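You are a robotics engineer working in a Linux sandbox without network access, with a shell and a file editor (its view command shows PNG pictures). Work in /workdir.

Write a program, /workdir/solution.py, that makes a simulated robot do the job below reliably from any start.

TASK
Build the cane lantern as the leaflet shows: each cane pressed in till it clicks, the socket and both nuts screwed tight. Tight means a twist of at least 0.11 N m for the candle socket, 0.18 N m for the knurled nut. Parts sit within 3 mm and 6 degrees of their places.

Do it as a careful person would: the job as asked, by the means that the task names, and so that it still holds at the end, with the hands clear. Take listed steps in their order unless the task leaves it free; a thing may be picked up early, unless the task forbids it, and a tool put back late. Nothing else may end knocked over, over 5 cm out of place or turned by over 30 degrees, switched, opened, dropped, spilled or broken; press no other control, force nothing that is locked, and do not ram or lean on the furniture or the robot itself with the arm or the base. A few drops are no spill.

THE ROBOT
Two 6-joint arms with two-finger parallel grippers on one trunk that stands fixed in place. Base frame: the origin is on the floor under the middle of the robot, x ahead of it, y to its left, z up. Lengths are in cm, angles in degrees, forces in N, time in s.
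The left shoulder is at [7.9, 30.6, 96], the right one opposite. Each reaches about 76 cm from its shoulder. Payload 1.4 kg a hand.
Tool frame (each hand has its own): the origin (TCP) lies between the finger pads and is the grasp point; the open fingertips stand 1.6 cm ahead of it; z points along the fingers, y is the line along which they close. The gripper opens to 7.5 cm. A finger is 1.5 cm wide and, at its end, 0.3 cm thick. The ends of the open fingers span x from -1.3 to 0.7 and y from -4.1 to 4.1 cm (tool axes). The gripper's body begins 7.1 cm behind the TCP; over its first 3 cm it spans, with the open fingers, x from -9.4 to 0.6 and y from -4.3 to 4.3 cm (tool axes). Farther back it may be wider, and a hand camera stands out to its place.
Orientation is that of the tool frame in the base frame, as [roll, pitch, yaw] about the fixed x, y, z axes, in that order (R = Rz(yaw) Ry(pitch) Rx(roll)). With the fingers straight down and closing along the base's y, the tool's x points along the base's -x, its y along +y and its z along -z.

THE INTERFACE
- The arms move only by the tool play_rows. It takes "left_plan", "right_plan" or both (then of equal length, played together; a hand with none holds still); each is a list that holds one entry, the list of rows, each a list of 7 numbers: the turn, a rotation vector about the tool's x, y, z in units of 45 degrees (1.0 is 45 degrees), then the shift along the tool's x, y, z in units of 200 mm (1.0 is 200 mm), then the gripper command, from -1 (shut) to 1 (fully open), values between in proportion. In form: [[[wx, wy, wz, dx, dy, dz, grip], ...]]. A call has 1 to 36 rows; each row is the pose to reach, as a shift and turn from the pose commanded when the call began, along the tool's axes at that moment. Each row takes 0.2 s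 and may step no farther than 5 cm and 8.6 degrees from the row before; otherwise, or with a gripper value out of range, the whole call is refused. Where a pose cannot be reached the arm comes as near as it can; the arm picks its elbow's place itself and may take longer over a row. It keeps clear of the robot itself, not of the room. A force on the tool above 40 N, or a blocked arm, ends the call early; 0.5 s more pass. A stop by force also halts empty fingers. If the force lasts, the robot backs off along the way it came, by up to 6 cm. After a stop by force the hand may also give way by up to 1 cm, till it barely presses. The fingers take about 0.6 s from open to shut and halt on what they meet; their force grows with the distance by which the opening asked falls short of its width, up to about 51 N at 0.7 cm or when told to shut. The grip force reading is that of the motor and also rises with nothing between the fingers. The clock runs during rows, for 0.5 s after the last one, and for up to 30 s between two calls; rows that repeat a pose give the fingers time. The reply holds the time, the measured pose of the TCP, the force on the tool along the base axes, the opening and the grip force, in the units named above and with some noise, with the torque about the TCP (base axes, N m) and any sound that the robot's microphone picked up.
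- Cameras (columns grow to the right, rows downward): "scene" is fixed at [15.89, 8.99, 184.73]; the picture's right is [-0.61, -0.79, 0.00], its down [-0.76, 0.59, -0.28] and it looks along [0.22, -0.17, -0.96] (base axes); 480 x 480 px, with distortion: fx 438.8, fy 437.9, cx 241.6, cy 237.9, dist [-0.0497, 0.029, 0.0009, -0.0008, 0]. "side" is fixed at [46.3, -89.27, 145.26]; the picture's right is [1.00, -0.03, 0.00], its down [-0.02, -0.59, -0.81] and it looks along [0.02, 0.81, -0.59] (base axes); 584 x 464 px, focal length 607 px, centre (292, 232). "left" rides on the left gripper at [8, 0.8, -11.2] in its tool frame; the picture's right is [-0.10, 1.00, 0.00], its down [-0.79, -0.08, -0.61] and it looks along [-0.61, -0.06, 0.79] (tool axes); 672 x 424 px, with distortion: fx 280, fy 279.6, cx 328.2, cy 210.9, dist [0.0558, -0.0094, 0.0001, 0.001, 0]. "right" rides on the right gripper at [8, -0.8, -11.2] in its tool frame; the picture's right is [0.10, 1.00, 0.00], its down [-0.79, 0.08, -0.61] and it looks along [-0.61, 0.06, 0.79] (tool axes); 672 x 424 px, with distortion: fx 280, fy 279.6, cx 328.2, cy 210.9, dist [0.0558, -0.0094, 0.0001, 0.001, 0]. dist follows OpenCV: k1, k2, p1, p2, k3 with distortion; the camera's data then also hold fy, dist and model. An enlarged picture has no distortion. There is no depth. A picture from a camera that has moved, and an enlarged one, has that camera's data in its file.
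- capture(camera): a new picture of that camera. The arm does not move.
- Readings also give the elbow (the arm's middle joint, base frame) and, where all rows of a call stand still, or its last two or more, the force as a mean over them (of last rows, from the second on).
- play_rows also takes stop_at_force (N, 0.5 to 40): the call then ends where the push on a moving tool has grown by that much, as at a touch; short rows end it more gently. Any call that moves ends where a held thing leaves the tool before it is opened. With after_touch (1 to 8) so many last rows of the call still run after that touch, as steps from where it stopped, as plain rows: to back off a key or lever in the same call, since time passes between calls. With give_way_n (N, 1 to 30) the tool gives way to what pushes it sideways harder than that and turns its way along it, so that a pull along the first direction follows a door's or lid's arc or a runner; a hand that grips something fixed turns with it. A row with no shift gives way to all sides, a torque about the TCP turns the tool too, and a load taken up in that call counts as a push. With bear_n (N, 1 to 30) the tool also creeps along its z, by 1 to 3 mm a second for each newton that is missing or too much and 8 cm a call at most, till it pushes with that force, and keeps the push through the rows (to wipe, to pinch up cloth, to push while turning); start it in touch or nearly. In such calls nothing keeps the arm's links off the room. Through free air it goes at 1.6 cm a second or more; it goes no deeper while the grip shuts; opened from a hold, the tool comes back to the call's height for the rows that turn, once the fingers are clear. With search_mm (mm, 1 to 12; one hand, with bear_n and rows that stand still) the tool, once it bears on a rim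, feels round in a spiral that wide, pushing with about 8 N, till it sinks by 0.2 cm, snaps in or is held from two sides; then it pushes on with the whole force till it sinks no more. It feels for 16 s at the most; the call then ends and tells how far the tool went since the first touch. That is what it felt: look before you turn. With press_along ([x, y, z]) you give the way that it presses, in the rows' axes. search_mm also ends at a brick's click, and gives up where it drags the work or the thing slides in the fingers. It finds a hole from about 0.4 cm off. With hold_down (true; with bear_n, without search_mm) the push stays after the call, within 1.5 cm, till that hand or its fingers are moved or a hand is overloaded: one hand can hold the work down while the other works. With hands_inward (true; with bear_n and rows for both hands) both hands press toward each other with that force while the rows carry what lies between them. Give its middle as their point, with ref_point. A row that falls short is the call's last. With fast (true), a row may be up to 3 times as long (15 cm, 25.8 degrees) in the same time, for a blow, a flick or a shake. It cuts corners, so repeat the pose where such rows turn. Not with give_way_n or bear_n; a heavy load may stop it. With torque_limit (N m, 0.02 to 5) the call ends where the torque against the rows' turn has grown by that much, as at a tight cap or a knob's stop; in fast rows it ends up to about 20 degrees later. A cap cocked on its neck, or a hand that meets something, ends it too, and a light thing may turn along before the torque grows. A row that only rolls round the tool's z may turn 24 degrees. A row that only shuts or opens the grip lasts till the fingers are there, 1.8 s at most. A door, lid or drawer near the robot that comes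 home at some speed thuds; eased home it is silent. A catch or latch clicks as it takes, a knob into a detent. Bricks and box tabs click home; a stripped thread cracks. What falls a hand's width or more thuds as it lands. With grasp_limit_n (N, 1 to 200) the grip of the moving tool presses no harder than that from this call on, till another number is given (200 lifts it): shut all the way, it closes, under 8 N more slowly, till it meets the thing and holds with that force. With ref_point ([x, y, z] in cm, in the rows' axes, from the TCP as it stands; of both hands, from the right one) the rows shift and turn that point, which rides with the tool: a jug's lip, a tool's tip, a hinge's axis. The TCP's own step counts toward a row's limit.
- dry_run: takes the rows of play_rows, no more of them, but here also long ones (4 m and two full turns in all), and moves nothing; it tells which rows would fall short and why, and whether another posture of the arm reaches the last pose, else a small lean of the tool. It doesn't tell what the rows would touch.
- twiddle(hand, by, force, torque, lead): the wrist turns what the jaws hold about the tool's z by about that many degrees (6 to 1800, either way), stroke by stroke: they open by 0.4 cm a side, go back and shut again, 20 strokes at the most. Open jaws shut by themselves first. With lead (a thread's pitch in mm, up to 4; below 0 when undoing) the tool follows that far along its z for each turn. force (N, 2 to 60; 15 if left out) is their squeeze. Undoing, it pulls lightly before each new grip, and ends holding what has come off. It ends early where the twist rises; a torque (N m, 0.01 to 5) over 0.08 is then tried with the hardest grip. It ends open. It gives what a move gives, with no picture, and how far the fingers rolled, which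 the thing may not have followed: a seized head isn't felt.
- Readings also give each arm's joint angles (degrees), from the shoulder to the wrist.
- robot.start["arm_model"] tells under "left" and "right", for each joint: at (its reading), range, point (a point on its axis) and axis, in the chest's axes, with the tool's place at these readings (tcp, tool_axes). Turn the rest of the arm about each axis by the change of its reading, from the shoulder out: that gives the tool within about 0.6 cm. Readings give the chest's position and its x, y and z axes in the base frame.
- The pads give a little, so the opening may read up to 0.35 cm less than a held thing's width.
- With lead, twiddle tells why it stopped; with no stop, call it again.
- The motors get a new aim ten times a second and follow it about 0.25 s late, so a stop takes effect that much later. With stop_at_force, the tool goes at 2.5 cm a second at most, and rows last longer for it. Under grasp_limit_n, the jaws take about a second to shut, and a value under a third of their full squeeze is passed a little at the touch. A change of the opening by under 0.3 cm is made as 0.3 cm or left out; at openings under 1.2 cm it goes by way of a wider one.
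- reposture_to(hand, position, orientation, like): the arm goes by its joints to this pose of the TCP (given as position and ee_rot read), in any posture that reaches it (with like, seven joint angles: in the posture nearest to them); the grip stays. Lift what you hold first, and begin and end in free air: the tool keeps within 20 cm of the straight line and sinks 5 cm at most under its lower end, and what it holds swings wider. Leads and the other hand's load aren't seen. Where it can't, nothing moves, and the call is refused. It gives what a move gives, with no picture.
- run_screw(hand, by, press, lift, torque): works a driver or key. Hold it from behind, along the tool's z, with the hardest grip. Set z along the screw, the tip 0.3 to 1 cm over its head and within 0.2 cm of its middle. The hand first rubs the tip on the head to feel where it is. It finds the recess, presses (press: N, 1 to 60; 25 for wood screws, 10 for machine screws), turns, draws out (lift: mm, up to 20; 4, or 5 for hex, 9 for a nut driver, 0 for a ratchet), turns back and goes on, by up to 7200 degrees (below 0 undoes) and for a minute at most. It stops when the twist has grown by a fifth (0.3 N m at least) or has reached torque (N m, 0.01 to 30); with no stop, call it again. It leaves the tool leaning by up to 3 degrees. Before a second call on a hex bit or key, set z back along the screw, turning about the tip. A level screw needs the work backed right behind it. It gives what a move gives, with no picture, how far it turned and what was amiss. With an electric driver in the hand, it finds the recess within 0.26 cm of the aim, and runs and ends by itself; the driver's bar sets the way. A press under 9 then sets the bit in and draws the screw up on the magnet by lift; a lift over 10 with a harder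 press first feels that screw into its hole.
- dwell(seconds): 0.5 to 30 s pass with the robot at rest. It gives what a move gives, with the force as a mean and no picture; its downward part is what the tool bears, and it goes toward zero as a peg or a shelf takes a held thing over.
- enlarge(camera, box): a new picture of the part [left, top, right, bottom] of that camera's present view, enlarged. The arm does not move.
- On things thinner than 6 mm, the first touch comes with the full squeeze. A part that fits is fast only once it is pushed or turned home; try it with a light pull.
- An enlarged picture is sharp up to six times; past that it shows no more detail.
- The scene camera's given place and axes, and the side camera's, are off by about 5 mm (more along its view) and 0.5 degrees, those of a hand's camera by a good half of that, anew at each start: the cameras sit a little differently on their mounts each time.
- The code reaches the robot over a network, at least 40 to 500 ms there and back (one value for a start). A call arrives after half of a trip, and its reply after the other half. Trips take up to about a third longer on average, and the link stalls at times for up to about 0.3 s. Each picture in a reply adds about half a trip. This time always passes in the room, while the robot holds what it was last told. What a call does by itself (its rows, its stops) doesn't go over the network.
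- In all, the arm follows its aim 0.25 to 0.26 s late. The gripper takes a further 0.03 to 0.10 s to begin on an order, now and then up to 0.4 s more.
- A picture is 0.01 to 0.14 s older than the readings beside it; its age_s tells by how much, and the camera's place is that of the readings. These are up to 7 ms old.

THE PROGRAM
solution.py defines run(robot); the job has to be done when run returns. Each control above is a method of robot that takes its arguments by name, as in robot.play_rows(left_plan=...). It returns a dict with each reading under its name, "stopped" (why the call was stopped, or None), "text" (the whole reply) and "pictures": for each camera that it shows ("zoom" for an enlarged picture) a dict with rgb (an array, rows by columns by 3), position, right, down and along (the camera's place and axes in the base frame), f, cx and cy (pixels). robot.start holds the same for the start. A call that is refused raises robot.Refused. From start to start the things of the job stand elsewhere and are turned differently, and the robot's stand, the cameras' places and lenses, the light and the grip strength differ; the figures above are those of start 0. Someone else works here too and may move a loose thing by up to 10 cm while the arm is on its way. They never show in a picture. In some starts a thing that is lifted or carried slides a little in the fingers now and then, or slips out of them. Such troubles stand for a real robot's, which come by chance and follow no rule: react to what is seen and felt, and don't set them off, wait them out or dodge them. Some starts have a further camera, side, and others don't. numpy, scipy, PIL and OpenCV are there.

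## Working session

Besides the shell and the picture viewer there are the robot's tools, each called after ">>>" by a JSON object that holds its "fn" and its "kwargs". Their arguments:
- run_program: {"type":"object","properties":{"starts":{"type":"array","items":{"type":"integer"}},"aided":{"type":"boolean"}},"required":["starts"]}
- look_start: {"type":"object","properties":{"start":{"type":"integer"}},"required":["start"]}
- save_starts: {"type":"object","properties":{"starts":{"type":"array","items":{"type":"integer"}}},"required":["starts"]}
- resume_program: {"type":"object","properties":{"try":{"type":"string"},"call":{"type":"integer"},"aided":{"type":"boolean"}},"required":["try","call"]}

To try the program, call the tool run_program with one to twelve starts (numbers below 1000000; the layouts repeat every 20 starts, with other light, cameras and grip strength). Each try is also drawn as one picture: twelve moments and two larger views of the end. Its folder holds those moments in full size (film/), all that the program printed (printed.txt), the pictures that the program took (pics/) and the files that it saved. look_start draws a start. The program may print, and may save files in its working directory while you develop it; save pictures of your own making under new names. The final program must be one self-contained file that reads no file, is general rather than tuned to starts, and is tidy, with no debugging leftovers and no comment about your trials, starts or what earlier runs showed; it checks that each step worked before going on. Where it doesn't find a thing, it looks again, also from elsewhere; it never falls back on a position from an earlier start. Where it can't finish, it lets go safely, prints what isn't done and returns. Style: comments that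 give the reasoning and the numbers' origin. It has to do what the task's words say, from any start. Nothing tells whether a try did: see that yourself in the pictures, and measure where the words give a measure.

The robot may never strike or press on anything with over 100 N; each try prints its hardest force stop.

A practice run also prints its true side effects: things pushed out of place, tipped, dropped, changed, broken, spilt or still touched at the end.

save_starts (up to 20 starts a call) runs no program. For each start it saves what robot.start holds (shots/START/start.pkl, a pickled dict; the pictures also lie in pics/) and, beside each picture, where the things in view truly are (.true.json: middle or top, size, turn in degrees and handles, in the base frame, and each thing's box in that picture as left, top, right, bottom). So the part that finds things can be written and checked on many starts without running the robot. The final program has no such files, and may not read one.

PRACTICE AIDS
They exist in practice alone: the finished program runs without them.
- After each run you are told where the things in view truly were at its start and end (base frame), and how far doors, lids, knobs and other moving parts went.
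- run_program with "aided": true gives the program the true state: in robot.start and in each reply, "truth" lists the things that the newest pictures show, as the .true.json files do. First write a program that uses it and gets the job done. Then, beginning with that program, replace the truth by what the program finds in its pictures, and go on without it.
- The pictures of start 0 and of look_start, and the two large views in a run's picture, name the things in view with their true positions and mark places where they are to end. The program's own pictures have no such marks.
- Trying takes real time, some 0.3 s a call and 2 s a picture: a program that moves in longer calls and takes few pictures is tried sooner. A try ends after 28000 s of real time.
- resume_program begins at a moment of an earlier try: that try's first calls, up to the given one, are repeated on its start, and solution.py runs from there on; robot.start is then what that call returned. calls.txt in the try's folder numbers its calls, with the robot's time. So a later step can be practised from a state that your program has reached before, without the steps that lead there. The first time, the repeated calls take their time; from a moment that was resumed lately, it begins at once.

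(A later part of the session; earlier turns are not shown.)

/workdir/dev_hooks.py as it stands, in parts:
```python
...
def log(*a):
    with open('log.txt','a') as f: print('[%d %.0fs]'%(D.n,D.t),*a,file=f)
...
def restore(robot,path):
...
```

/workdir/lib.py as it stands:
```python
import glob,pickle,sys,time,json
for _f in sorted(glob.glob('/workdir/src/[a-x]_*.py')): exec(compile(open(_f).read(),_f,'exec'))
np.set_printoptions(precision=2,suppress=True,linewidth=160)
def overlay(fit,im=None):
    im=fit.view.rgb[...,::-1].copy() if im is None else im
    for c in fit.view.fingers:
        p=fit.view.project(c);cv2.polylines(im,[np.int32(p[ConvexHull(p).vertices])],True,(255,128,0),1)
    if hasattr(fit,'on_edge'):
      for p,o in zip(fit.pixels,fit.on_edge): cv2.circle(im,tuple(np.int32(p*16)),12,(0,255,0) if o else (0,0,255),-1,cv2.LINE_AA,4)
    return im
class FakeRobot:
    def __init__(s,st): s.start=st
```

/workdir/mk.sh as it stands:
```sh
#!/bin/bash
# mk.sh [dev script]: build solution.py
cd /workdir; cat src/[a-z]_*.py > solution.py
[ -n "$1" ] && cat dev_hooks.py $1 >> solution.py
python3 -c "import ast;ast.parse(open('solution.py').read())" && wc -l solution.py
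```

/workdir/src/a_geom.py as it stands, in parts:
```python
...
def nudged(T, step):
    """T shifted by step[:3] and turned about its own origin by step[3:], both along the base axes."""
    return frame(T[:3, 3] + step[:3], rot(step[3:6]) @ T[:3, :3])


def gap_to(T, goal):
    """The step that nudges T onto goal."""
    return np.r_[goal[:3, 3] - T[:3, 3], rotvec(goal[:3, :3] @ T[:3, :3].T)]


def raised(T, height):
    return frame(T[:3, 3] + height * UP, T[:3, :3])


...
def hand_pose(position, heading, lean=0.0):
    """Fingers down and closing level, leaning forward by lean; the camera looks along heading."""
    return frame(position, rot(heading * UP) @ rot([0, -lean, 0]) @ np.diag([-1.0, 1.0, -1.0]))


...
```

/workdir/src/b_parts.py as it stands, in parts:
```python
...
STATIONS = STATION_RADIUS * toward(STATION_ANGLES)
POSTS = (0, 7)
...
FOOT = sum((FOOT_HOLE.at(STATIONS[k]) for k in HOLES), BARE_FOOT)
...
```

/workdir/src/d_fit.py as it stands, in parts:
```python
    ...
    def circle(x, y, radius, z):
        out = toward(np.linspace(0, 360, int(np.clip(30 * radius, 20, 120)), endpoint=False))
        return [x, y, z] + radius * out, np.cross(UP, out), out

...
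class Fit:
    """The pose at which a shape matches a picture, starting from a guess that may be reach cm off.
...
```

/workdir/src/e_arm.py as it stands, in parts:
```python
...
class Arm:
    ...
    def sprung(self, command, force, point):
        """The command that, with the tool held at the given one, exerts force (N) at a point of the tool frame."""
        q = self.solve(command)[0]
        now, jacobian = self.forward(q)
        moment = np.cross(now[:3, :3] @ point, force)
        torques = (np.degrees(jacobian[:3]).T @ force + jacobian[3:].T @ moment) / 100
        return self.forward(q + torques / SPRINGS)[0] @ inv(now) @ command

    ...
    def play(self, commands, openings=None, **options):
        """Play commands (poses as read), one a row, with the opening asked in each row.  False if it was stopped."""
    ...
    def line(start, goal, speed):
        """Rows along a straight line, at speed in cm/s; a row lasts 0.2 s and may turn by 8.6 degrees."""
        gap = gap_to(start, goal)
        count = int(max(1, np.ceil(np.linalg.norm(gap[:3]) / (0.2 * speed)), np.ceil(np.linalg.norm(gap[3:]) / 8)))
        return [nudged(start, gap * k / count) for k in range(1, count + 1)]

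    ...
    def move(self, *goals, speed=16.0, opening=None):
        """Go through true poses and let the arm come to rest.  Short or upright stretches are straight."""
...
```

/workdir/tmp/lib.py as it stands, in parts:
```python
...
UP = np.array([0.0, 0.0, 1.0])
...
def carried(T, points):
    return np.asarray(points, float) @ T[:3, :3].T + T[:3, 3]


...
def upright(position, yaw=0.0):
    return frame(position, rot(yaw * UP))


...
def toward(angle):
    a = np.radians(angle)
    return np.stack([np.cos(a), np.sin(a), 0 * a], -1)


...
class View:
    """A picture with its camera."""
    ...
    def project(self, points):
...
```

View /workdir/tmp/m.png

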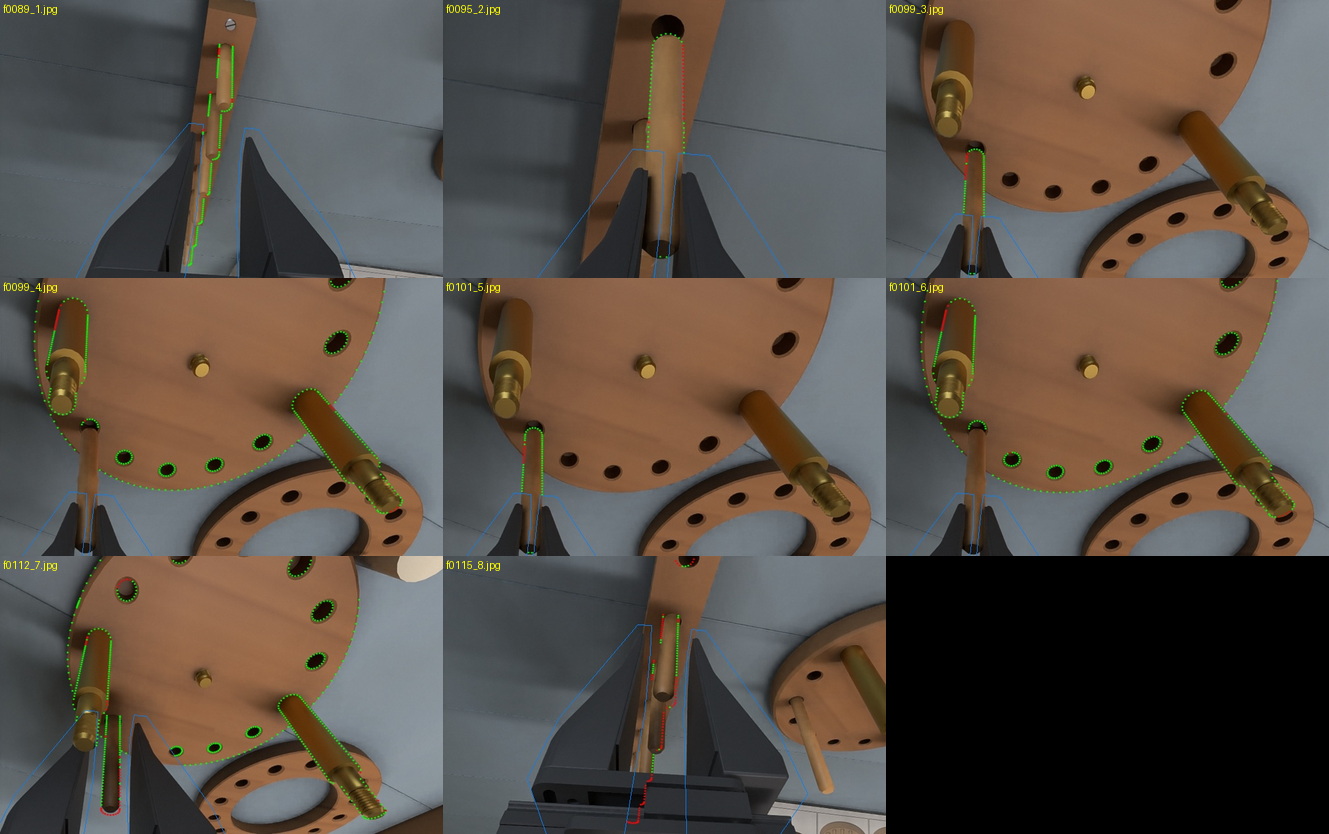

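```bash
cd /workdir; cat >> lib.py <<'EOF'
def scatter(series,xr,yr,title='',size=(440,300)):
    im=np.full((size[1],size[0],3),255,np.uint8);X=lambda x:int((x-xr[0])/(xr[1]-xr[0])*size[0]);Y=lambda y:int((yr[1]-y)/(yr[1]-yr[0])*size[1])
    cv2.line(im,(0,Y(0)),(size[0],Y(0)),(150,)*3);cv2.line(im,(X(0),0),(X(0),size[1]),(150,)*3);cv2.rectangle(im,(0,0),(size[0]-1,size[1]-1),(0,0,0))
    for (xs,ys),c in zip(series,[(255,0,0),(0,0,255),(0,160,0),(0,0,0)]):
        for x,y in zip(xs,ys): cv2.circle(im,(X(x),Y(y)),2,c,-1)
    cv2.putText(im,'%s x%s y%s'%(title,xr,yr),(4,14),0,.45,(0,0,0));return im
EOF
cat > t20.py <<'EOF'
from lib import *
S=[]
for run in('012_start0','020_start0','016_start0'):
    P=[p for p in pickle.load(open(f'runs/{run}/plays.pkl','rb')) if p[0]=='right']
    d=np.array([(p[4]-p0[4],p[4]-p[3][-1]) for p0,p in zip(P,P[1:])]);S.append(d[abs(d[:,1]).max(1)<1.5])
ims=[scatter([(np.arcsinh(d[:,0,j]*5),d[:,1,j]) for d in S],(-6,6),(-1.2,1.2),'J%d'%(j+1)) for j in range(6)]
cv2.imwrite('tmp/m.png',np.vstack([np.hstack(ims[:3]),np.hstack(ims[3:])]))
EOF
python3 t20.py
```

```text
(no output)
```

View /workdir/tmp/m.png

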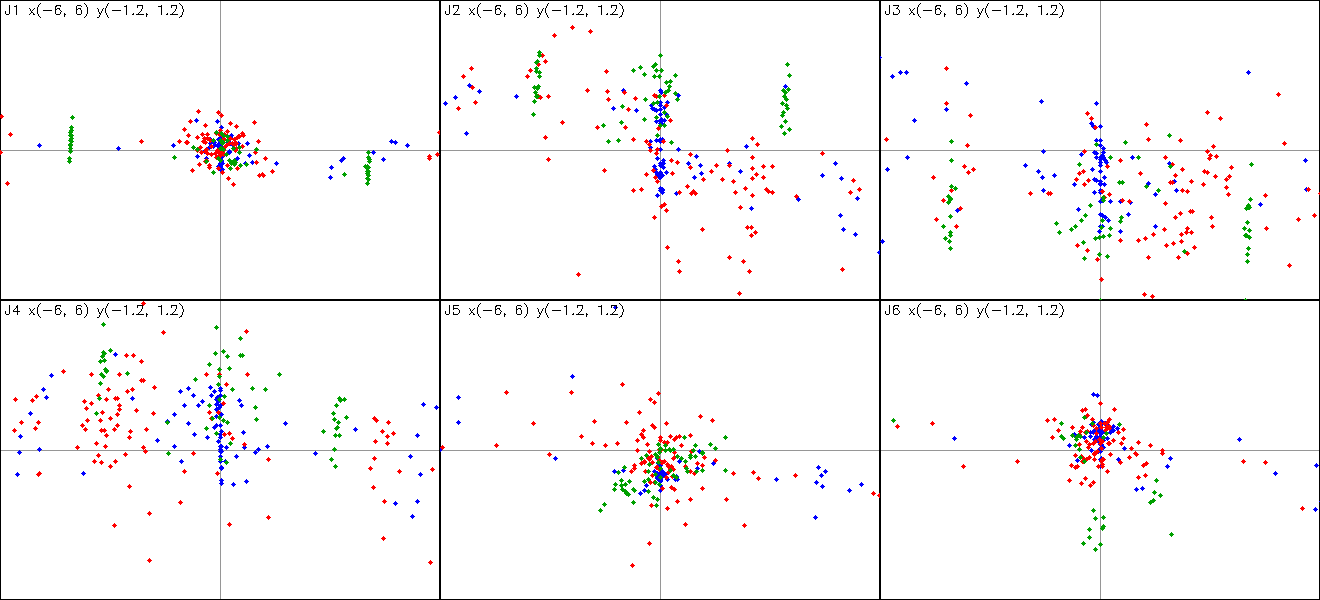

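```bash
cd /workdir; cat > x10.py <<'EOF'
@dev_run
def run(robot):
    h=restore(robot,'/workdir/runs/012_start0/ck_moved.pkl');b=h.bench;a=h.arms[0];out={}
    base=hand_pose([50,-18,90],20,20);a.move(raised(base,3),base);c=a.command.copy()
    def go(step,speed,rest=1):
        t=nudged(c,np.r_[step,0,0,0]);a.play(a.line(a.command,t,speed)+[t]*rest);return gap_to(c,a.read)
    for sp,rest in((8,1),(3,1),(1,1),(.4,1),(3,6)):
        r=[]
        for i in range(10):
            go([0,0,1.5],8);r.append(go([0,0,0],sp,rest))
        out['rep',sp,rest]=np.array(r);log('speed',sp,rest,np.mean(r,0),np.std(r,0))
    r=[go([0,0,0],3,2) for i in range(10)];log('still',np.std(r,0))
    for ax in range(3):
        xs=np.r_[np.arange(0,1,.05),np.arange(1,-.5,-.05)]*(-1 if ax==2 else 1)
        out['ramp',ax]=(xs,np.array([go(np.eye(3)[ax]*x,3,0) for x in xs]));go([0,0,0],3)
    pickle.dump(out,open('out.pkl','wb'))
EOF
./mk.sh x10.py
```

```text
1256 solution.py
```

>>> {"fn": "resume_program", "kwargs": {"try": "012_start0", "call": 86}}

```text
start 0: the program ran to its end; ended at 491 s after 264 calls; force stops 0; side effects: none; picture: runs/021_start0/film.png
truly, at the start (base frame, cm): lantern foot middle [51.2, -14.7, 79.0], turned 93.0 degrees; short candle middle [34.9, -6.6, 75.9], turned 107.0 degrees; lantern glass middle [35.3, -20.3, 77.8], turned 59.0 degrees; lantern ring middle [50.6, 6.3, 74.7], turned -74.0 degrees; candle socket middle [61.5, -27.8, 75.5], turned -55.0 degrees; lantern cane middle [39.5, 23.0, 78.7], turned -90.0 degrees; lantern cane middle [43.3, 23.0, 78.7], turned -90.0 degrees; lantern cane middle [47.1, 23.0, 78.7], turned -90.0 degrees; lantern cane middle [50.9, 23.0, 78.7], turned -90.0 degrees; lantern cane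 middle [54.7, 23.0, 78.7], turned -90.0 degrees; lantern cane middle [58.5, 23.0, 78.7], turned -90.0 degrees; lantern cane middle [39.5, -39.0, 78.7], turned -90.0 degrees; lantern cane middle [43.3, -39.0, 78.7], turned -90.0 degrees; lantern cane middle [47.1, -39.0, 78.7], turned -90.0 degrees; lantern cane middle [50.9, -39.0, 78.7], turned -90.0 degrees; lantern cane middle [54.7, -39.0, 78.7], turned -90.0 degrees
truly, at the end (base frame, cm): lantern foot middle [43.1, -9.7, 79.0], turned 99.0 degrees; short candle middle [34.5, -6.4, 75.9], turned 107.0 degrees; lantern glass middle [35.3, -20.3, 77.8], turned 59.0 degrees; lantern ring middle [50.6, 6.3, 74.7], turned -74.0 degrees; candle socket middle [61.5, -27.8, 75.5], turned -55.0 degrees; lantern cane middle [39.5, 23.0, 78.7], turned -90.0 degrees; lantern cane middle [43.3, 23.0, 78.7], turned -90.0 degrees; lantern cane middle [47.1, 23.0, 78.7], turned -90.0 degrees; lantern cane middle [50.9, 23.0, 78.7], turned -90.0 degrees; lantern cane middle [54.7, 23.0, 78.7], turned -90.0 degrees; lantern cane middle [58.5, 23.0, 78.7], turned -90.0 degrees; lantern cane middle [39.5, -39.0, 78.7], turned -90.0 degrees; lantern cane middle [43.3, -39.0, 78.7], turned -90.0 degrees; lantern cane middle [47.1, -39.0, 78.7], turned -90.0 degrees; lantern cane middle [50.9, -39.0, 78.7], turned -90.0 degrees; lantern cane middle [54.7, -39.0, 78.7], turned -90.0 degrees
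```

```bash
cd /workdir; cat runs/021_start0/log.txt; cat > t21.py <<'EOF'
from lib import *
o=pickle.load(open('runs/021_start0/out.pkl','rb'));ims=[]
for ax in range(3):
    xs,r=o['ramp',ax];n=np.arange(len(xs))
    ims.append(scatter([(n,r[:,0]),(n,r[:,1]),(n,r[:,2]),(n,xs)],(-1,51),(-1.2,1.2),'ramp %d (x blue,y red,z green,cmd black)'%ax,(440,400)))
cv2.imwrite('tmp/m.png',np.hstack(ims));print(o['rep',1,1])
EOF
python3 t21.py
```

```text
[107 188s] speed 8 1 [-0.01  0.12  0.1   0.2   0.08 -0.11] [0.09 0.06 0.13 0.06 0.16 0.06]
[127 213s] speed 3 1 [ 0.02  0.09  0.28  0.25 -0.17 -0.08] [0.06 0.02 0.1  0.03 0.11 0.04]
[147 249s] speed 1 1 [ 0.03  0.06  0.22  0.2  -0.06 -0.08] [0.06 0.05 0.06 0.04 0.12 0.03]
[167 307s] speed 0.4 1 [ 0.07  0.04  0.28  0.19 -0.14 -0.1 ] [0.04 0.02 0.06 0.02 0.04 0.  ]
[187 342s] speed 3 6 [ 0.06  0.03  0.27  0.18 -0.11 -0.08] [0.07 0.02 0.1  0.05 0.1  0.04]
[197 355s] still [0.01 0.   0.01 0.02 0.04 0.  ]
[[ 0.01  0.07  0.22  0.17 -0.1  -0.1 ]
 [ 0.1   0.09  0.32  0.22 -0.19 -0.1 ]
 [-0.06  0.04  0.16  0.21  0.04 -0.07]
 [-0.04  0.06  0.23  0.21  0.04 -0.07]
 [ 0.12  0.19  0.32  0.26 -0.27 -0.  ]
 [ 0.12  0.07  0.27  0.22 -0.19 -0.1 ]
 [ 0.02  0.01  0.16  0.21  0.04 -0.07]
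 [-0.04  0.04  0.17  0.17  0.13 -0.07]
 [ 0.05  0.04  0.18  0.17 -0.1  -0.1 ]
 [ 0.02  0.04  0.13  0.13 -0.01 -0.1 ]]
```

View /workdir/tmp/m.png

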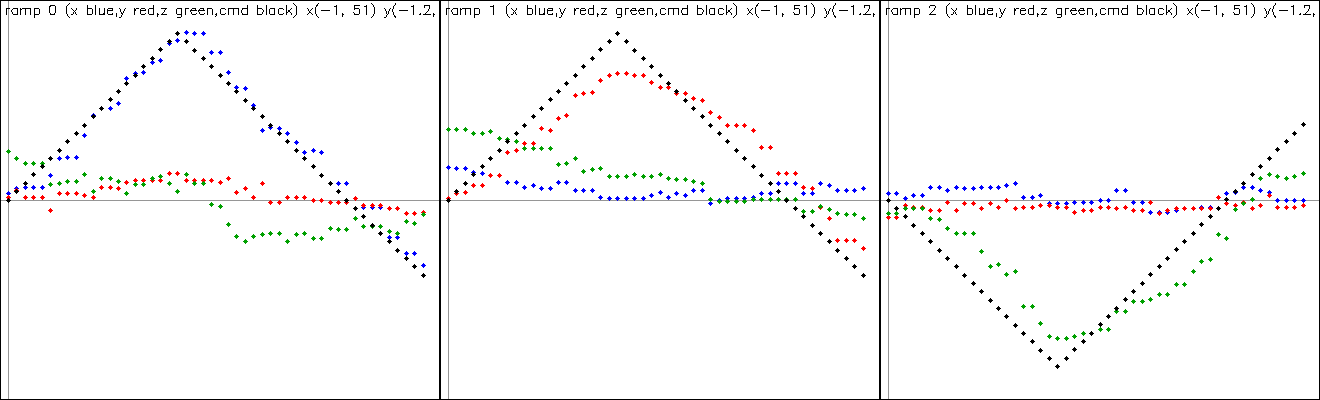

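```bash
cd /workdir
cat > t22.py <<'EOF'
from lib import *
# overlay of post shoulder etc. on saved close pictures of the foot
import json
fs=sorted(glob.glob('runs/019_start0/pics/*_zoom.png'));print(fs)
f=[x for x in fs][-5];j=json.load(open(f[:-4]+'.json'));j['rgb']=cv2.imread(f)[...,::-1].copy();v=View(j)
best=None
for dx,dy in product((-1.5,0,1.5),repeat=2):
    F=Fit(v,FOOT,upright([43.1+dx,-9.7+dy,74],99),[2,2,2,6,6,6],3);F=Fit(v,FOOT,F.pose,[2,2,2,6,6,6],.3)
    if best is None or F.support>best.support:best=F
print(best.support);im=cv2.resize(v.rgb[...,::-1],None,fx=2,fy=2,interpolation=cv2.INTER_CUBIC)
def circ(c,r,z,col):
    for p in v.project(carried(best.pose,c+r*toward(np.arange(0,360,15))+z*UP)): cv2.circle(im,tuple(np.int32((p*2+.5)*16)),14,col,-1,cv2.LINE_AA,4)
for k in POSTS: circ(STATIONS[k],.64,7.4,(0,255,0));circ(STATIONS[k],.45,8.7,(255,0,0));circ(STATIONS[k],.3,9.8,(0,0,255))
circ(np.zeros(3),.3,2.55,(0,0,255));circ(np.zeros(3),.4,1.6,(0,255,0));circ(STATIONS[11],.58,1.6,(0,255,0));circ(STATIONS[0],.64,1.6,(0,255,0))
cv2.imwrite('tmp/m.png',im)
EOF
python3 t22.py
```

```text
['runs/019_start0/pics/109_zoom.png', 'runs/019_start0/pics/112_zoom.png', 'runs/019_start0/pics/119_zoom.png', 'runs/019_start0/pics/124_zoom.png', 'runs/019_start0/pics/126_zoom.png', 'runs/019_start0/pics/139_zoom.png', 'runs/019_start0/pics/142_zoom.png']
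0.0
```

View /workdir/tmp/m.png

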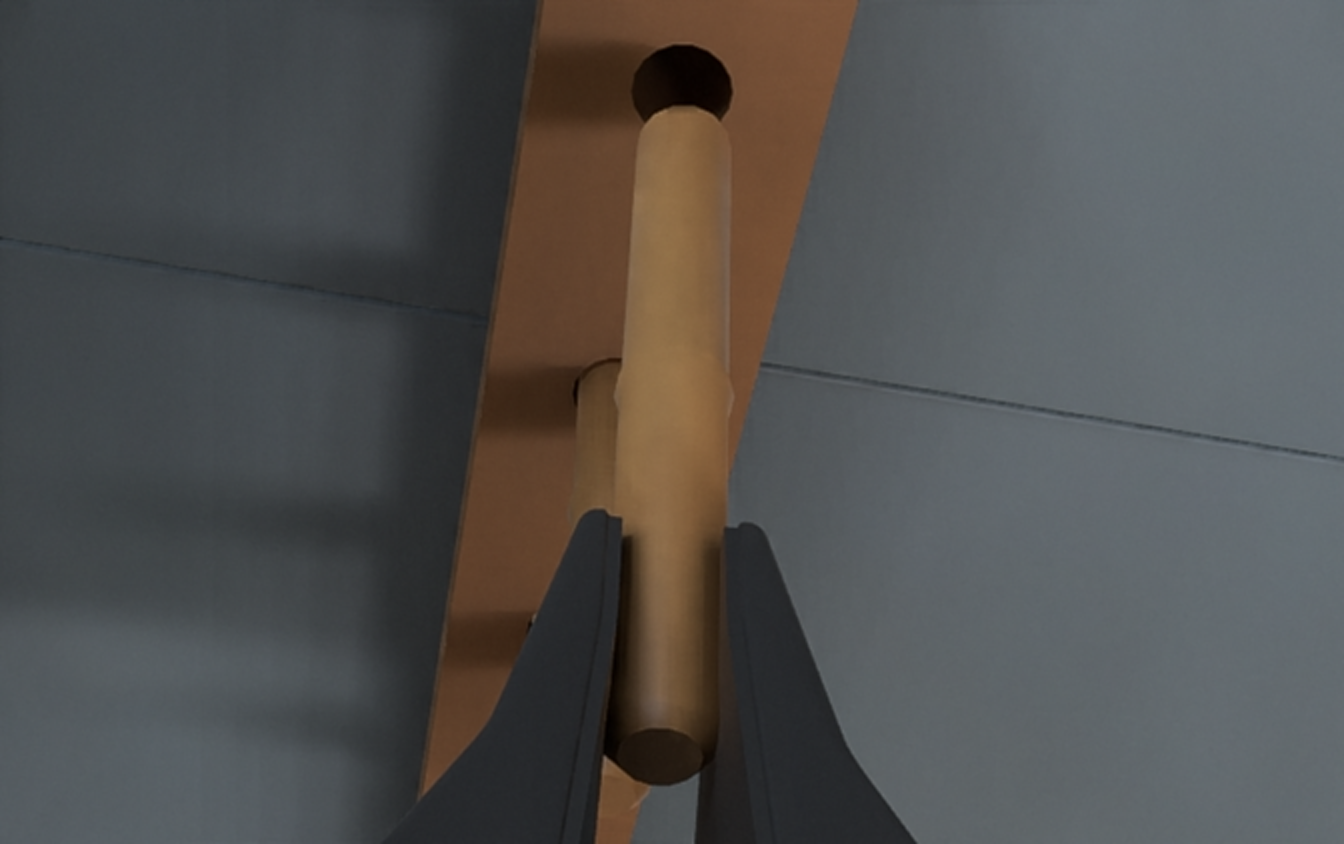

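```bash
cd /workdir; ls; wc -l src/*.py; cat mk.sh; cat src/a_geom.py src/b_parts.py
```

```text
bot.py
cam.py
dev_hooks.py
dev_tiles.py
exp1.py
exp2.py
exp3.py
exp4.py
exp5.py
fit0.py
fit1.py
kin.py
lib.py
meas.py
mk.sh
mont.py
pics
runs
shots
solution.py
src
start0
t1.py
t10.py
t11.py
t12.py
t13.py
t14.py
t15.py
t16.py
t17.py
t18.py
t19.py
t2.py
t20.py
t21.py
t22.py
t3.py
t4.py
t5.py
t6.py
t7.py
t8.py
t9.py
tmp
x1.py
x10.py
x2.py
x3.py
x4.py
x5.py
x6.py
x7.py
x8.py
x9.py
  106 src/a_geom.py
   94 src/b_parts.py
   76 src/c_view.py
  138 src/d_fit.py
  249 src/e_arm.py
  142 src/f_survey.py
  249 src/g_bench.py
  109 src/h_hands.py
 1163 total
#!/bin/bash
# mk.sh [dev script]: build solution.py
cd /workdir; cat src/[a-z]_*.py > solution.py
[ -n "$1" ] && cat dev_hooks.py $1 >> solution.py
python3 -c "import ast;ast.parse(open('solution.py').read())" && wc -l solution.py
"""Build the cane lantern: socket, candle, glass, twelve canes, ring and two nuts.

Lengths are in cm and angles in degrees unless a name says otherwise.  Poses are 4x4 matrices in the base
frame.  The scene camera finds the parts to about a centimetre.  Everything finer is seen by the hand that does
the work, by fitting a part's outline to an enlarged picture shortly before it is taken or put down.
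"""
from collections import namedtuple
from functools import lru_cache
from itertools import product

import cv2
import numpy as np
from scipy.ndimage import gaussian_filter1d
from scipy.spatial import ConvexHull

UP = np.array([0.0, 0.0, 1.0])


class Setback(Exception):
    """A step did not work; whoever catches this looks again and has another go."""


class Lost(Setback):
    """A thing is not where it was last seen, so the whole table has to be looked over."""


# ---------------------------------------------------------------- geometry

def rot(vector):
    """The rotation matrix of a rotation vector in degrees."""
    return cv2.Rodrigues(np.radians(np.asarray(vector, float)))[0]


def rotvec(R):
    return np.degrees(cv2.Rodrigues(np.ascontiguousarray(R))[0].ravel())


def squared_up(M):
    """The rotation nearest to a matrix of rounded axes."""
    U, _, V = np.linalg.svd(M)
    return U @ V


def frame(position=(0, 0, 0), R=None):
    T = np.eye(4)
    T[:3, 3] = position
    if R is not None:
        T[:3, :3] = R
    return T


def inv(T):
    return frame(-T[:3, :3].T @ T[:3, 3], T[:3, :3].T)


def carried(T, points):
    return np.asarray(points, float) @ T[:3, :3].T + T[:3, 3]


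def nudged(T, step):
    """T shifted by step[:3] and turned about its own origin by step[3:], both along the base axes."""
    return frame(T[:3, 3] + step[:3], rot(step[3:6]) @ T[:3, :3])


def gap_to(T, goal):
    """The step that nudges T onto goal."""
    return np.r_[goal[:3, 3] - T[:3, 3], rotvec(goal[:3, :3] @ T[:3, :3].T)]


def raised(T, height):
    return frame(T[:3, 3] + height * UP, T[:3, :3])


def upright(position, yaw=0.0):
    return frame(position, rot(yaw * UP))


def bearing(vector):
    return np.degrees(np.arctan2(vector[1], vector[0]))


def toward(angle):
    a = np.radians(angle)
    return np.stack([np.cos(a), np.sin(a), 0 * a], -1)


def wrapped(angle, period=360.0):
    return (angle + period / 2) % period - period / 2


def tilt_of(T):
    return np.degrees(np.arccos(np.clip(T[2, 2], -1, 1)))


def flat_distance(a, b):
    return np.linalg.norm((np.asarray(a) - b)[..., :2], axis=-1)


def hand_pose(position, heading, lean=0.0):
    """Fingers down and closing level, leaning forward by lean; the camera looks along heading."""
    return frame(position, rot(heading * UP) @ rot([0, -lean, 0]) @ np.diag([-1.0, 1.0, -1.0]))


def heading_of(T):
    return bearing(T[:3, 1]) - 90


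# ---------------------------------------------------------------- the parts

# Pictures are turned into three tones (see tones_of).  A material is the mix of them that steps down by about 1
# from a part to what lies behind it.
WOOD = (1.2, 0.0, 0.0)
BRASS = (0.0, 4.0, 0.0)
BAMBOO = (0.5, 10.0, 0.0)  # yellower than the wood, so that it shows against the foot as well
WAX = (4.0, 0.0, 0.7)
PANE = (0.0, 35.0, 0.0)
SHADE = (0.0, 0.0, -1.5)
NOTHING = (0.0, 0.0, 0.0)


class Shape:
    """A part as upright barrels (x, y, radius, bottom, top, material) and holes (x, y, radius, z, material).

    The origin is the middle of its underside.  Screens are barrels that hide edges but are not fitted.
    """

    def __init__(self, barrels=(), holes=(), screens=()):
        self.barrels, self.holes, self.screens = list(barrels), list(holes), list(screens)

    def __add__(self, other):
        return Shape(self.barrels + other.barrels, self.holes + other.holes, self.screens + other.screens)

    def at(self, offset):
        x, y, z = offset
        shifted = [[(a + x, b + y, r, low + z, high + z, m) for a, b, r, low, high, m in group]
                   for group in (self.barrels, self.screens)]
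        return Shape(shifted[0], [(a + x, b + y, r, h + z, m) for a, b, r, h, m in self.holes], shifted[1])

    def as_screen(self):
        return Shape(screens=self.barrels + self.screens)

    @property
    def radius(self):
        return max(np.hypot(x, y) + r for x, y, r, *_ in self.barrels)

    @property
    def height(self):
        return max(barrel[4] for barrel in self.barrels)

    def hull(self, margin):
        """Points round the part, with a margin."""
        ring = toward(np.arange(0, 360, 30))
        return np.vstack([[x, y, z] + (r + margin) * ring for x, y, r, low, high, _ in self.barrels for z in (low, high)])


# Sizes were measured in enlarged pictures.  Foot and ring share 14 stations; the posts stand at 0 and 7.
PLATE_RADIUS, RING_BORE, STATION_RADIUS = 7.8, 4.6, 6.2
FOOT_TOP, RING_HEIGHT, POST_SHOULDER, POST_TOP = 1.6, 1.4, 7.6, 10.0
CANE_RADIUS, CANE_LENGTH, CANE_SEAT = 0.45, 8.2, 0.6  # a cane ends as high above the table in rack and foot
RACK_TOP, RACK_PITCH, RACK_SIZE = 2.4, 3.8, (23.0, 3.3)
STATION_ANGLES = np.arange(14) * 360 / 14
STATIONS = STATION_RADIUS * toward(STATION_ANGLES)
POSTS = (0, 7)
HOLES = [k for k in range(14) if k not in POSTS]

# The outlines end where the chamfers begin, a little under the top faces.
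POST = Shape([(0, 0, 0.64, FOOT_TOP, POST_SHOULDER, BRASS), (0, 0, 0.39, POST_SHOULDER, POST_TOP - 0.25, BRASS)])
BARE_FOOT = Shape([(0, 0, 7.78, 0, FOOT_TOP - 0.15, WOOD)]) + POST.at(STATIONS[0]) + POST.at(STATIONS[7])
FOOT_HOLE = Shape(holes=[(0, 0, 0.45, FOOT_TOP - 0.05, SHADE)])
FOOT = sum((FOOT_HOLE.at(STATIONS[k]) for k in HOLES), BARE_FOOT)
RING = Shape([(0, 0, 7.78, 0, RING_HEIGHT - 0.2, WOOD)],
             [(x, y, 0.49, RING_HEIGHT - 0.25, SHADE) for x, y, _ in STATIONS])
CANE = Shape([(0, 0, CANE_RADIUS, 0.12, CANE_LENGTH - 0.12, BAMBOO)])
SOCKET = Shape([(0, 0, 2.39, 0, 0.23, BRASS), (0, 0, 1.38, 0.4, 2.95, BRASS)])
CANDLE = Shape([(0, 0, 1.1, 0, 3.35, WAX)])
GLASS = Shape([(0, 0, 2.78, 0, 7.6, PANE)])
NUT = Shape([(0, 0, 1.25, 0, 1.05, BRASS), (0, 0, 0.69, 1.2, 1.51, BRASS)])

RACK_PLACES = np.array([[(k - 2.5) * RACK_PITCH, 0, CANE_SEAT] for k in range(6)])


def rack_with(places):
    """A rack with canes in these of its six places; its block is a row of screens."""
    block = Shape(screens=[(x, 0, 1.8, 0, RACK_TOP, NOTHING) for x in np.linspace(-10.2, 10.2, 13)])
    empty = Shape(holes=[(0, 0, 0.48, RACK_TOP - CANE_SEAT, SHADE)])
    return sum(((CANE if k in places else empty).at(place) for k, place in enumerate(RACK_PLACES)), block)


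FULL_RACK = rack_with(range(6))

# How a part is taken: the height of the fingertips on it, its width there, the opening that clears it, the squeeze
# and its weight (N).  The foot is carried by a post and the ring by its wall; wax and glass are held lightly.
Grasp = namedtuple('Grasp', 'tip width opening force weight pinches', defaults=[np.zeros((1, 3))])
GRASPS = {'foot': Grasp(5.4, 1.3, 3.2, 200, 4.0, STATIONS[list(POSTS)]), 'ring': Grasp(0.2, 3.2, 5.0, 200, 1.0, STATIONS),
          'socket': Grasp(1.3, 2.8, 4.6, 30, 0.8), 'candle': Grasp(2.2, 2.2, 4.0, 15, 0.1),
          'glass': Grasp(5.4, 5.6, 7.5, 15, 0.8), 'nut': Grasp(0.2, 2.6, 4.4, 30, 0.5), 'cane': Grasp(6.5, 0.9, 2.4, 200, 0.0)}


def grasp_of(name):
    return GRASPS[name.split()[0]]
```

```bash
cd /workdir; cat src/c_view.py src/d_fit.py
```

```text
# ---------------------------------------------------------------- pictures

class View:
    """A picture with its camera."""

    def __init__(self, picture, pose=None):
        self.rgb = picture.get('rgb')
        self.pose = self.stated_pose(picture) if pose is None else pose
        self.f = np.array([picture['f'], picture.get('fy', picture['f'])], float)
        self.centre = np.array([picture['cx'], picture['cy']], float)
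        self.dist = np.array(picture.get('dist', [0] * 5), float)
        self.size = np.array(self.rgb.shape[1::-1])
        self.fingers = []  # corner points of each finger, if the camera rides on a hand
        self._tones = None

    @staticmethod
    def stated_pose(picture):
        axes = np.array([picture['right'], picture['down'], picture['along']], float).T
        return frame(picture['position'], squared_up(axes))

    @property
    def tones(self):
        if self._tones is None:
            self._tones = tones_of(cv2.GaussianBlur(self.rgb.astype(np.float32), (0, 0), 1.0))
        return self._tones

    def project(self, points):
        X = (np.asarray(points, float) - self.pose[:3, 3]) @ self.pose[:3, :3]
        depth = np.maximum(X[..., 2], 0.5)
        x, y = X[..., 0] / depth, X[..., 1] / depth
        if self.dist.any():
            k1, k2, p1, p2, k3 = self.dist
            r = np.minimum(x * x + y * y, 2.5)  # beyond the picture's corners the polynomial would fold back
            g = 1 + r * (k1 + r * (k2 + r * k3))
            x, y = x * g + 2 * p1 * x * y + p2 * (r + 2 * x * x), y * g + p1 * (r + 2 * y * y) + 2 * p2 * x * y
        return np.stack([x, y], -1) * self.f + self.centre

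    def shows(self, pixels, margin=0):
        return np.all((pixels >= margin) & (pixels <= self.size - 1 - margin), axis=-1)

    def covered(self, pixels):
        """Which pixels show a finger."""
        hidden = np.zeros(len(pixels), bool)
        for corners in self.fingers:
            sides = ConvexHull(self.project(corners)).equations
            hidden |= np.all(pixels @ sides[:, :2].T + sides[:, 2] < 0, 1)
        return hidden

    def pixels_per_cm(self, point):
        return self.f[0] / max((point - self.pose[:3, 3]) @ self.pose[:3, 2], 1.0)

    def box_round(self, points):
        """The part of the picture that holds these points, or None if they are out of sight."""
        pixels = self.project(points)
        low, high = np.maximum(pixels.min(0), 0), np.minimum(pixels.max(0), self.size)
        return [int(v) for v in np.r_[low, high]] if np.all(high - low > 12) else None


WARM, GREEN, LIGHT = 0, 1, 2


def tones_of(rgb):
    """Log colour ratios, which shade and exposure hardly change, and log brightness.

    Against the blue-grey table WARM is about +1 for wood and brass and +0.2 for the candle.  GREEN is about
    +0.3 for brass, -0.05 for wood and +0.03 for the glass.
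    """
    r, g, b = np.log(np.moveaxis(rgb, -1, 0) + 8)
    return np.stack([r - b, g - (r + b) / 2, (r + g) / 2], -1).astype(np.float32)


def sampled(image, pixels):
    pixels = pixels.astype(np.float32)
    return cv2.remap(image, pixels[..., 0], pixels[..., 1], cv2.INTER_LINEAR, borderMode=cv2.BORDER_REPLICATE)


# ---------------------------------------------------------------- fitting a part's outline to a picture

def ray_hits(eye, points, barrel, margin):
    """Where the rays from eye through points enter a barrel: 1 at the point itself, inf for a miss."""
    x, y, radius, low, high = barrel[:5]
    start, ray = eye[:2] - [x, y], points - eye
    a, b = np.sum(ray[:, :2] ** 2, 1) + 1e-9, ray[:, :2] @ start
    square = b * b - a * (start @ start - (radius + margin) ** 2)
    half = np.sqrt(np.maximum(square, 0)) / a
    levels = (np.array([[low - margin], [high + margin]]) - eye[2]) / (ray[:, 2] + 1e-9)
    enter, leave = np.maximum(-b / a - half, levels.min(0)), np.minimum(-b / a + half, levels.max(0))
    return np.where((square > 0) & (enter < leave), enter, np.inf)


def outline(shape, eye):
    """Points on the edges that are seen from eye, with their tangents, outward directions and materials."""
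    def circle(x, y, radius, z):
        out = toward(np.linspace(0, 360, int(np.clip(30 * radius, 20, 120)), endpoint=False))
        return [x, y, z] + radius * out, np.cross(UP, out), out

    edges = []
    for index, (x, y, radius, low, high, material) in enumerate(shape.barrels):
        for z, side in ((high, -1), (low, 1)):  # from above, the far half of the top and the near half of the base
            points, along, out = circle(x, y, radius, z)
            seen = side * np.sum((eye - points) * out, 1) > 0
            edges.append((points[seen], along[seen], out[seen], material, index))
        distance = flat_distance(eye, [x, y, 0])
        heights = np.arange(low + 0.1, high, 0.2)[:, None]
        for side in (-1, 1) if distance > radius else ():
            out = toward(bearing(eye - [x, y, 0]) + side * np.degrees(np.arccos(radius / distance)))
            points = [x, y, 0] + radius * out + heights * UP
            edges.append((points, 0 * points + UP, 0 * points + out, material, index))
    edges += [(*circle(*hole[:4]), hole[4], -1) for hole in shape.holes]

    points, along, out = (np.vstack([edge[k] for edge in edges]) for k in range(3))
    materials = np.vstack([np.tile(edge[3], (len(edge[0]), 1)) for edge in edges])
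    owner = np.concatenate([np.full(len(edge[0]), edge[4]) for edge in edges])
    seen = np.ones(len(points), bool)
    for index, barrel in enumerate(shape.barrels + shape.screens):
        in_front = ray_hits(eye, points, barrel, 0.1) < 0.96
        alike = np.all(materials == barrel[5], 1) & (ray_hits(eye, points, barrel, 0.05) < np.inf)
        seen &= (owner == index) | ~(in_front | alike)
    return points[seen], along[seen], out[seen], materials[seen]


class Fit:
    """The pose at which a shape matches a picture, starting from a guess that may be reach cm off.

    spread holds how far the pose may be expected to differ from the guess: three shifts and three turns, along
    and about the axes of the frame `about` (the part's own if none is given).  support is the share of the
    outline in sight that has an edge on it.
    """

    def __init__(self, view, shape, guess, spread, reach, about=None):
        self.view, self.shape, self.guess, self.spread = view, shape, guess, np.array(spread, float)
        self.about = guess if about is None else about
        self.step = np.zeros(6)
        self.scale = view.pixels_per_cm(carried(guess, shape.height / 2 * UP))
        self.support, self.count = 0.0, 0
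        if not self.trace():
            return
        span = min(reach, 0.25 + reach / 5)
        if reach > span:
            self.adjust(self.normals @ self.best_shift(reach), np.ones(self.count), reach)
        for span in (span, span, max(span / 2, 0.15), 0.15, 0.1):
            if not self.trace():
                return
            self.adjust(*self.find_edges(span), span / 4)
        if self.trace():
            offsets, weights = self.find_edges(0.2)
            self.on_edge = (weights > 0.5) & (np.abs(offsets) < 0.8 + 0.05 * self.scale)
            self.support = self.on_edge.mean()

    def pose_at(self, step):
        return self.about @ frame(step[:3], rot(step[3:])) @ inv(self.about) @ self.guess

    @property
    def pose(self):
        return self.pose_at(self.step)

    def trace(self):
        """Project the outline at the present pose; False if too little of it is in sight."""
        view, pose = self.view, self.pose
        points, along, out, materials = outline(self.shape, carried(inv(pose), view.pose[:3, 3]))
        pixels, ahead, outside = (view.project(carried(pose, points + 0.01 * d)) for d in (0, along, out))
        normals = (ahead - pixels)[:, ::-1] * [1, -1]
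        normals /= np.linalg.norm(normals, axis=1)[:, None] + 1e-12
        normals *= np.sign(np.sum(normals * (outside - pixels), 1))[:, None]
        seen = view.shows(pixels, 4) & ~view.covered(pixels)
        self.points, self.pixels, self.normals, self.materials = points[seen], pixels[seen], normals[seen], materials[seen]
        self.count = seen.sum()
        return self.count >= 12

    def best_shift(self, reach):
        """The shift in the picture that puts most of the outline on edges, tried in a shrunken copy."""
        shrink = min(1.0, (3 + 8 / reach) / self.scale)
        small = cv2.GaussianBlur(cv2.resize(self.view.tones, None, fx=shrink, fy=shrink, interpolation=cv2.INTER_AREA), (0, 0), 1)
        steps = np.arange(-int(reach * self.scale * shrink), int(reach * self.scale * shrink) + 1)
        shifts = np.stack(np.meshgrid(steps, steps), -1).reshape(-1, 2)
        places = (self.pixels[:, None] + 0.5) * shrink - 0.5 + shifts
        drop = sampled(small, places - self.normals[:, None]) - sampled(small, places + self.normals[:, None])
        score = np.clip(np.einsum('nsc,nc->ns', drop, self.materials), -0.1, 0.5).mean(0)
        return shifts[np.argmax(score * (1 - 0.1 * np.sum(shifts ** 2, 1) / steps[-1] ** 2))] / shrink

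    def find_edges(self, span):
        """How many pixels outward of each outline point the clearest edge lies, and a weight for it."""
        blur = max(1.0, 0.025 * self.scale, 0.1 * span * self.scale)
        pitch = blur / 3
        rim = 8  # samples at either end that only feed the smoothing
        half = int(span * self.scale / pitch) + 1
        offsets = np.arange(-half - rim, half + rim + 1) * pitch
        line = self.pixels[:, None] + self.normals[:, None] * offsets[:, None]
        beside = self.normals[:, None, ::-1] * [1, -1] * blur
        tones = np.mean([sampled(self.view.tones, line + k * beside) for k in (-1.5, 0, 1.5)], 0)
        profile = np.einsum('nsc,nc->ns', tones, self.materials)
        drop = -gaussian_filter1d(profile, 3, order=1)[:, rim:-rim] * 3 * np.hypot(1, 1.4 / blur) * np.sqrt(2 * np.pi)
        offsets = offsets[rim:-rim]
        peak = np.argmax((drop * (1 - 0.5 * (offsets / offsets[-1]) ** 2))[:, 1:-1], 1) + 1
        before, top, after = (drop[np.arange(len(peak)), peak + k] for k in (-1, 0, 1))
        between = np.clip((before - after) / np.minimum(2 * (before - 2 * top + after), -1e-9), -1, 1)
        return offsets[peak] + between * pitch, np.clip(top / 0.3, 0, 1) ** 2

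    def adjust(self, offsets, weights, tolerance):
        """Move the pose so that the outline goes out by offsets, heeding misses beyond tolerance (cm) less."""
        def misses(step):
            moved = self.view.project(carried(self.pose_at(step), self.points)) - self.pixels
            return (np.sum(moved * self.normals, 1) - offsets) / self.scale

        # Neighbouring points err alike, so the whole outline counts as 20 measurements of 0.03 cm each.
        worth = weights * 20 / self.count / max(0.03, tolerance / 2) ** 2
        for _ in range(4):
            miss = misses(self.step)
            slopes = np.stack([misses(self.step + 0.01 * unit) - miss for unit in np.eye(6)], 1) / 0.01
            weighted = slopes.T * worth / (1 + (miss / tolerance) ** 2)
            self.step = self.step - np.linalg.solve(weighted @ slopes + np.diag(self.spread ** -2),
                                                    weighted @ miss + self.step / self.spread ** 2)
```

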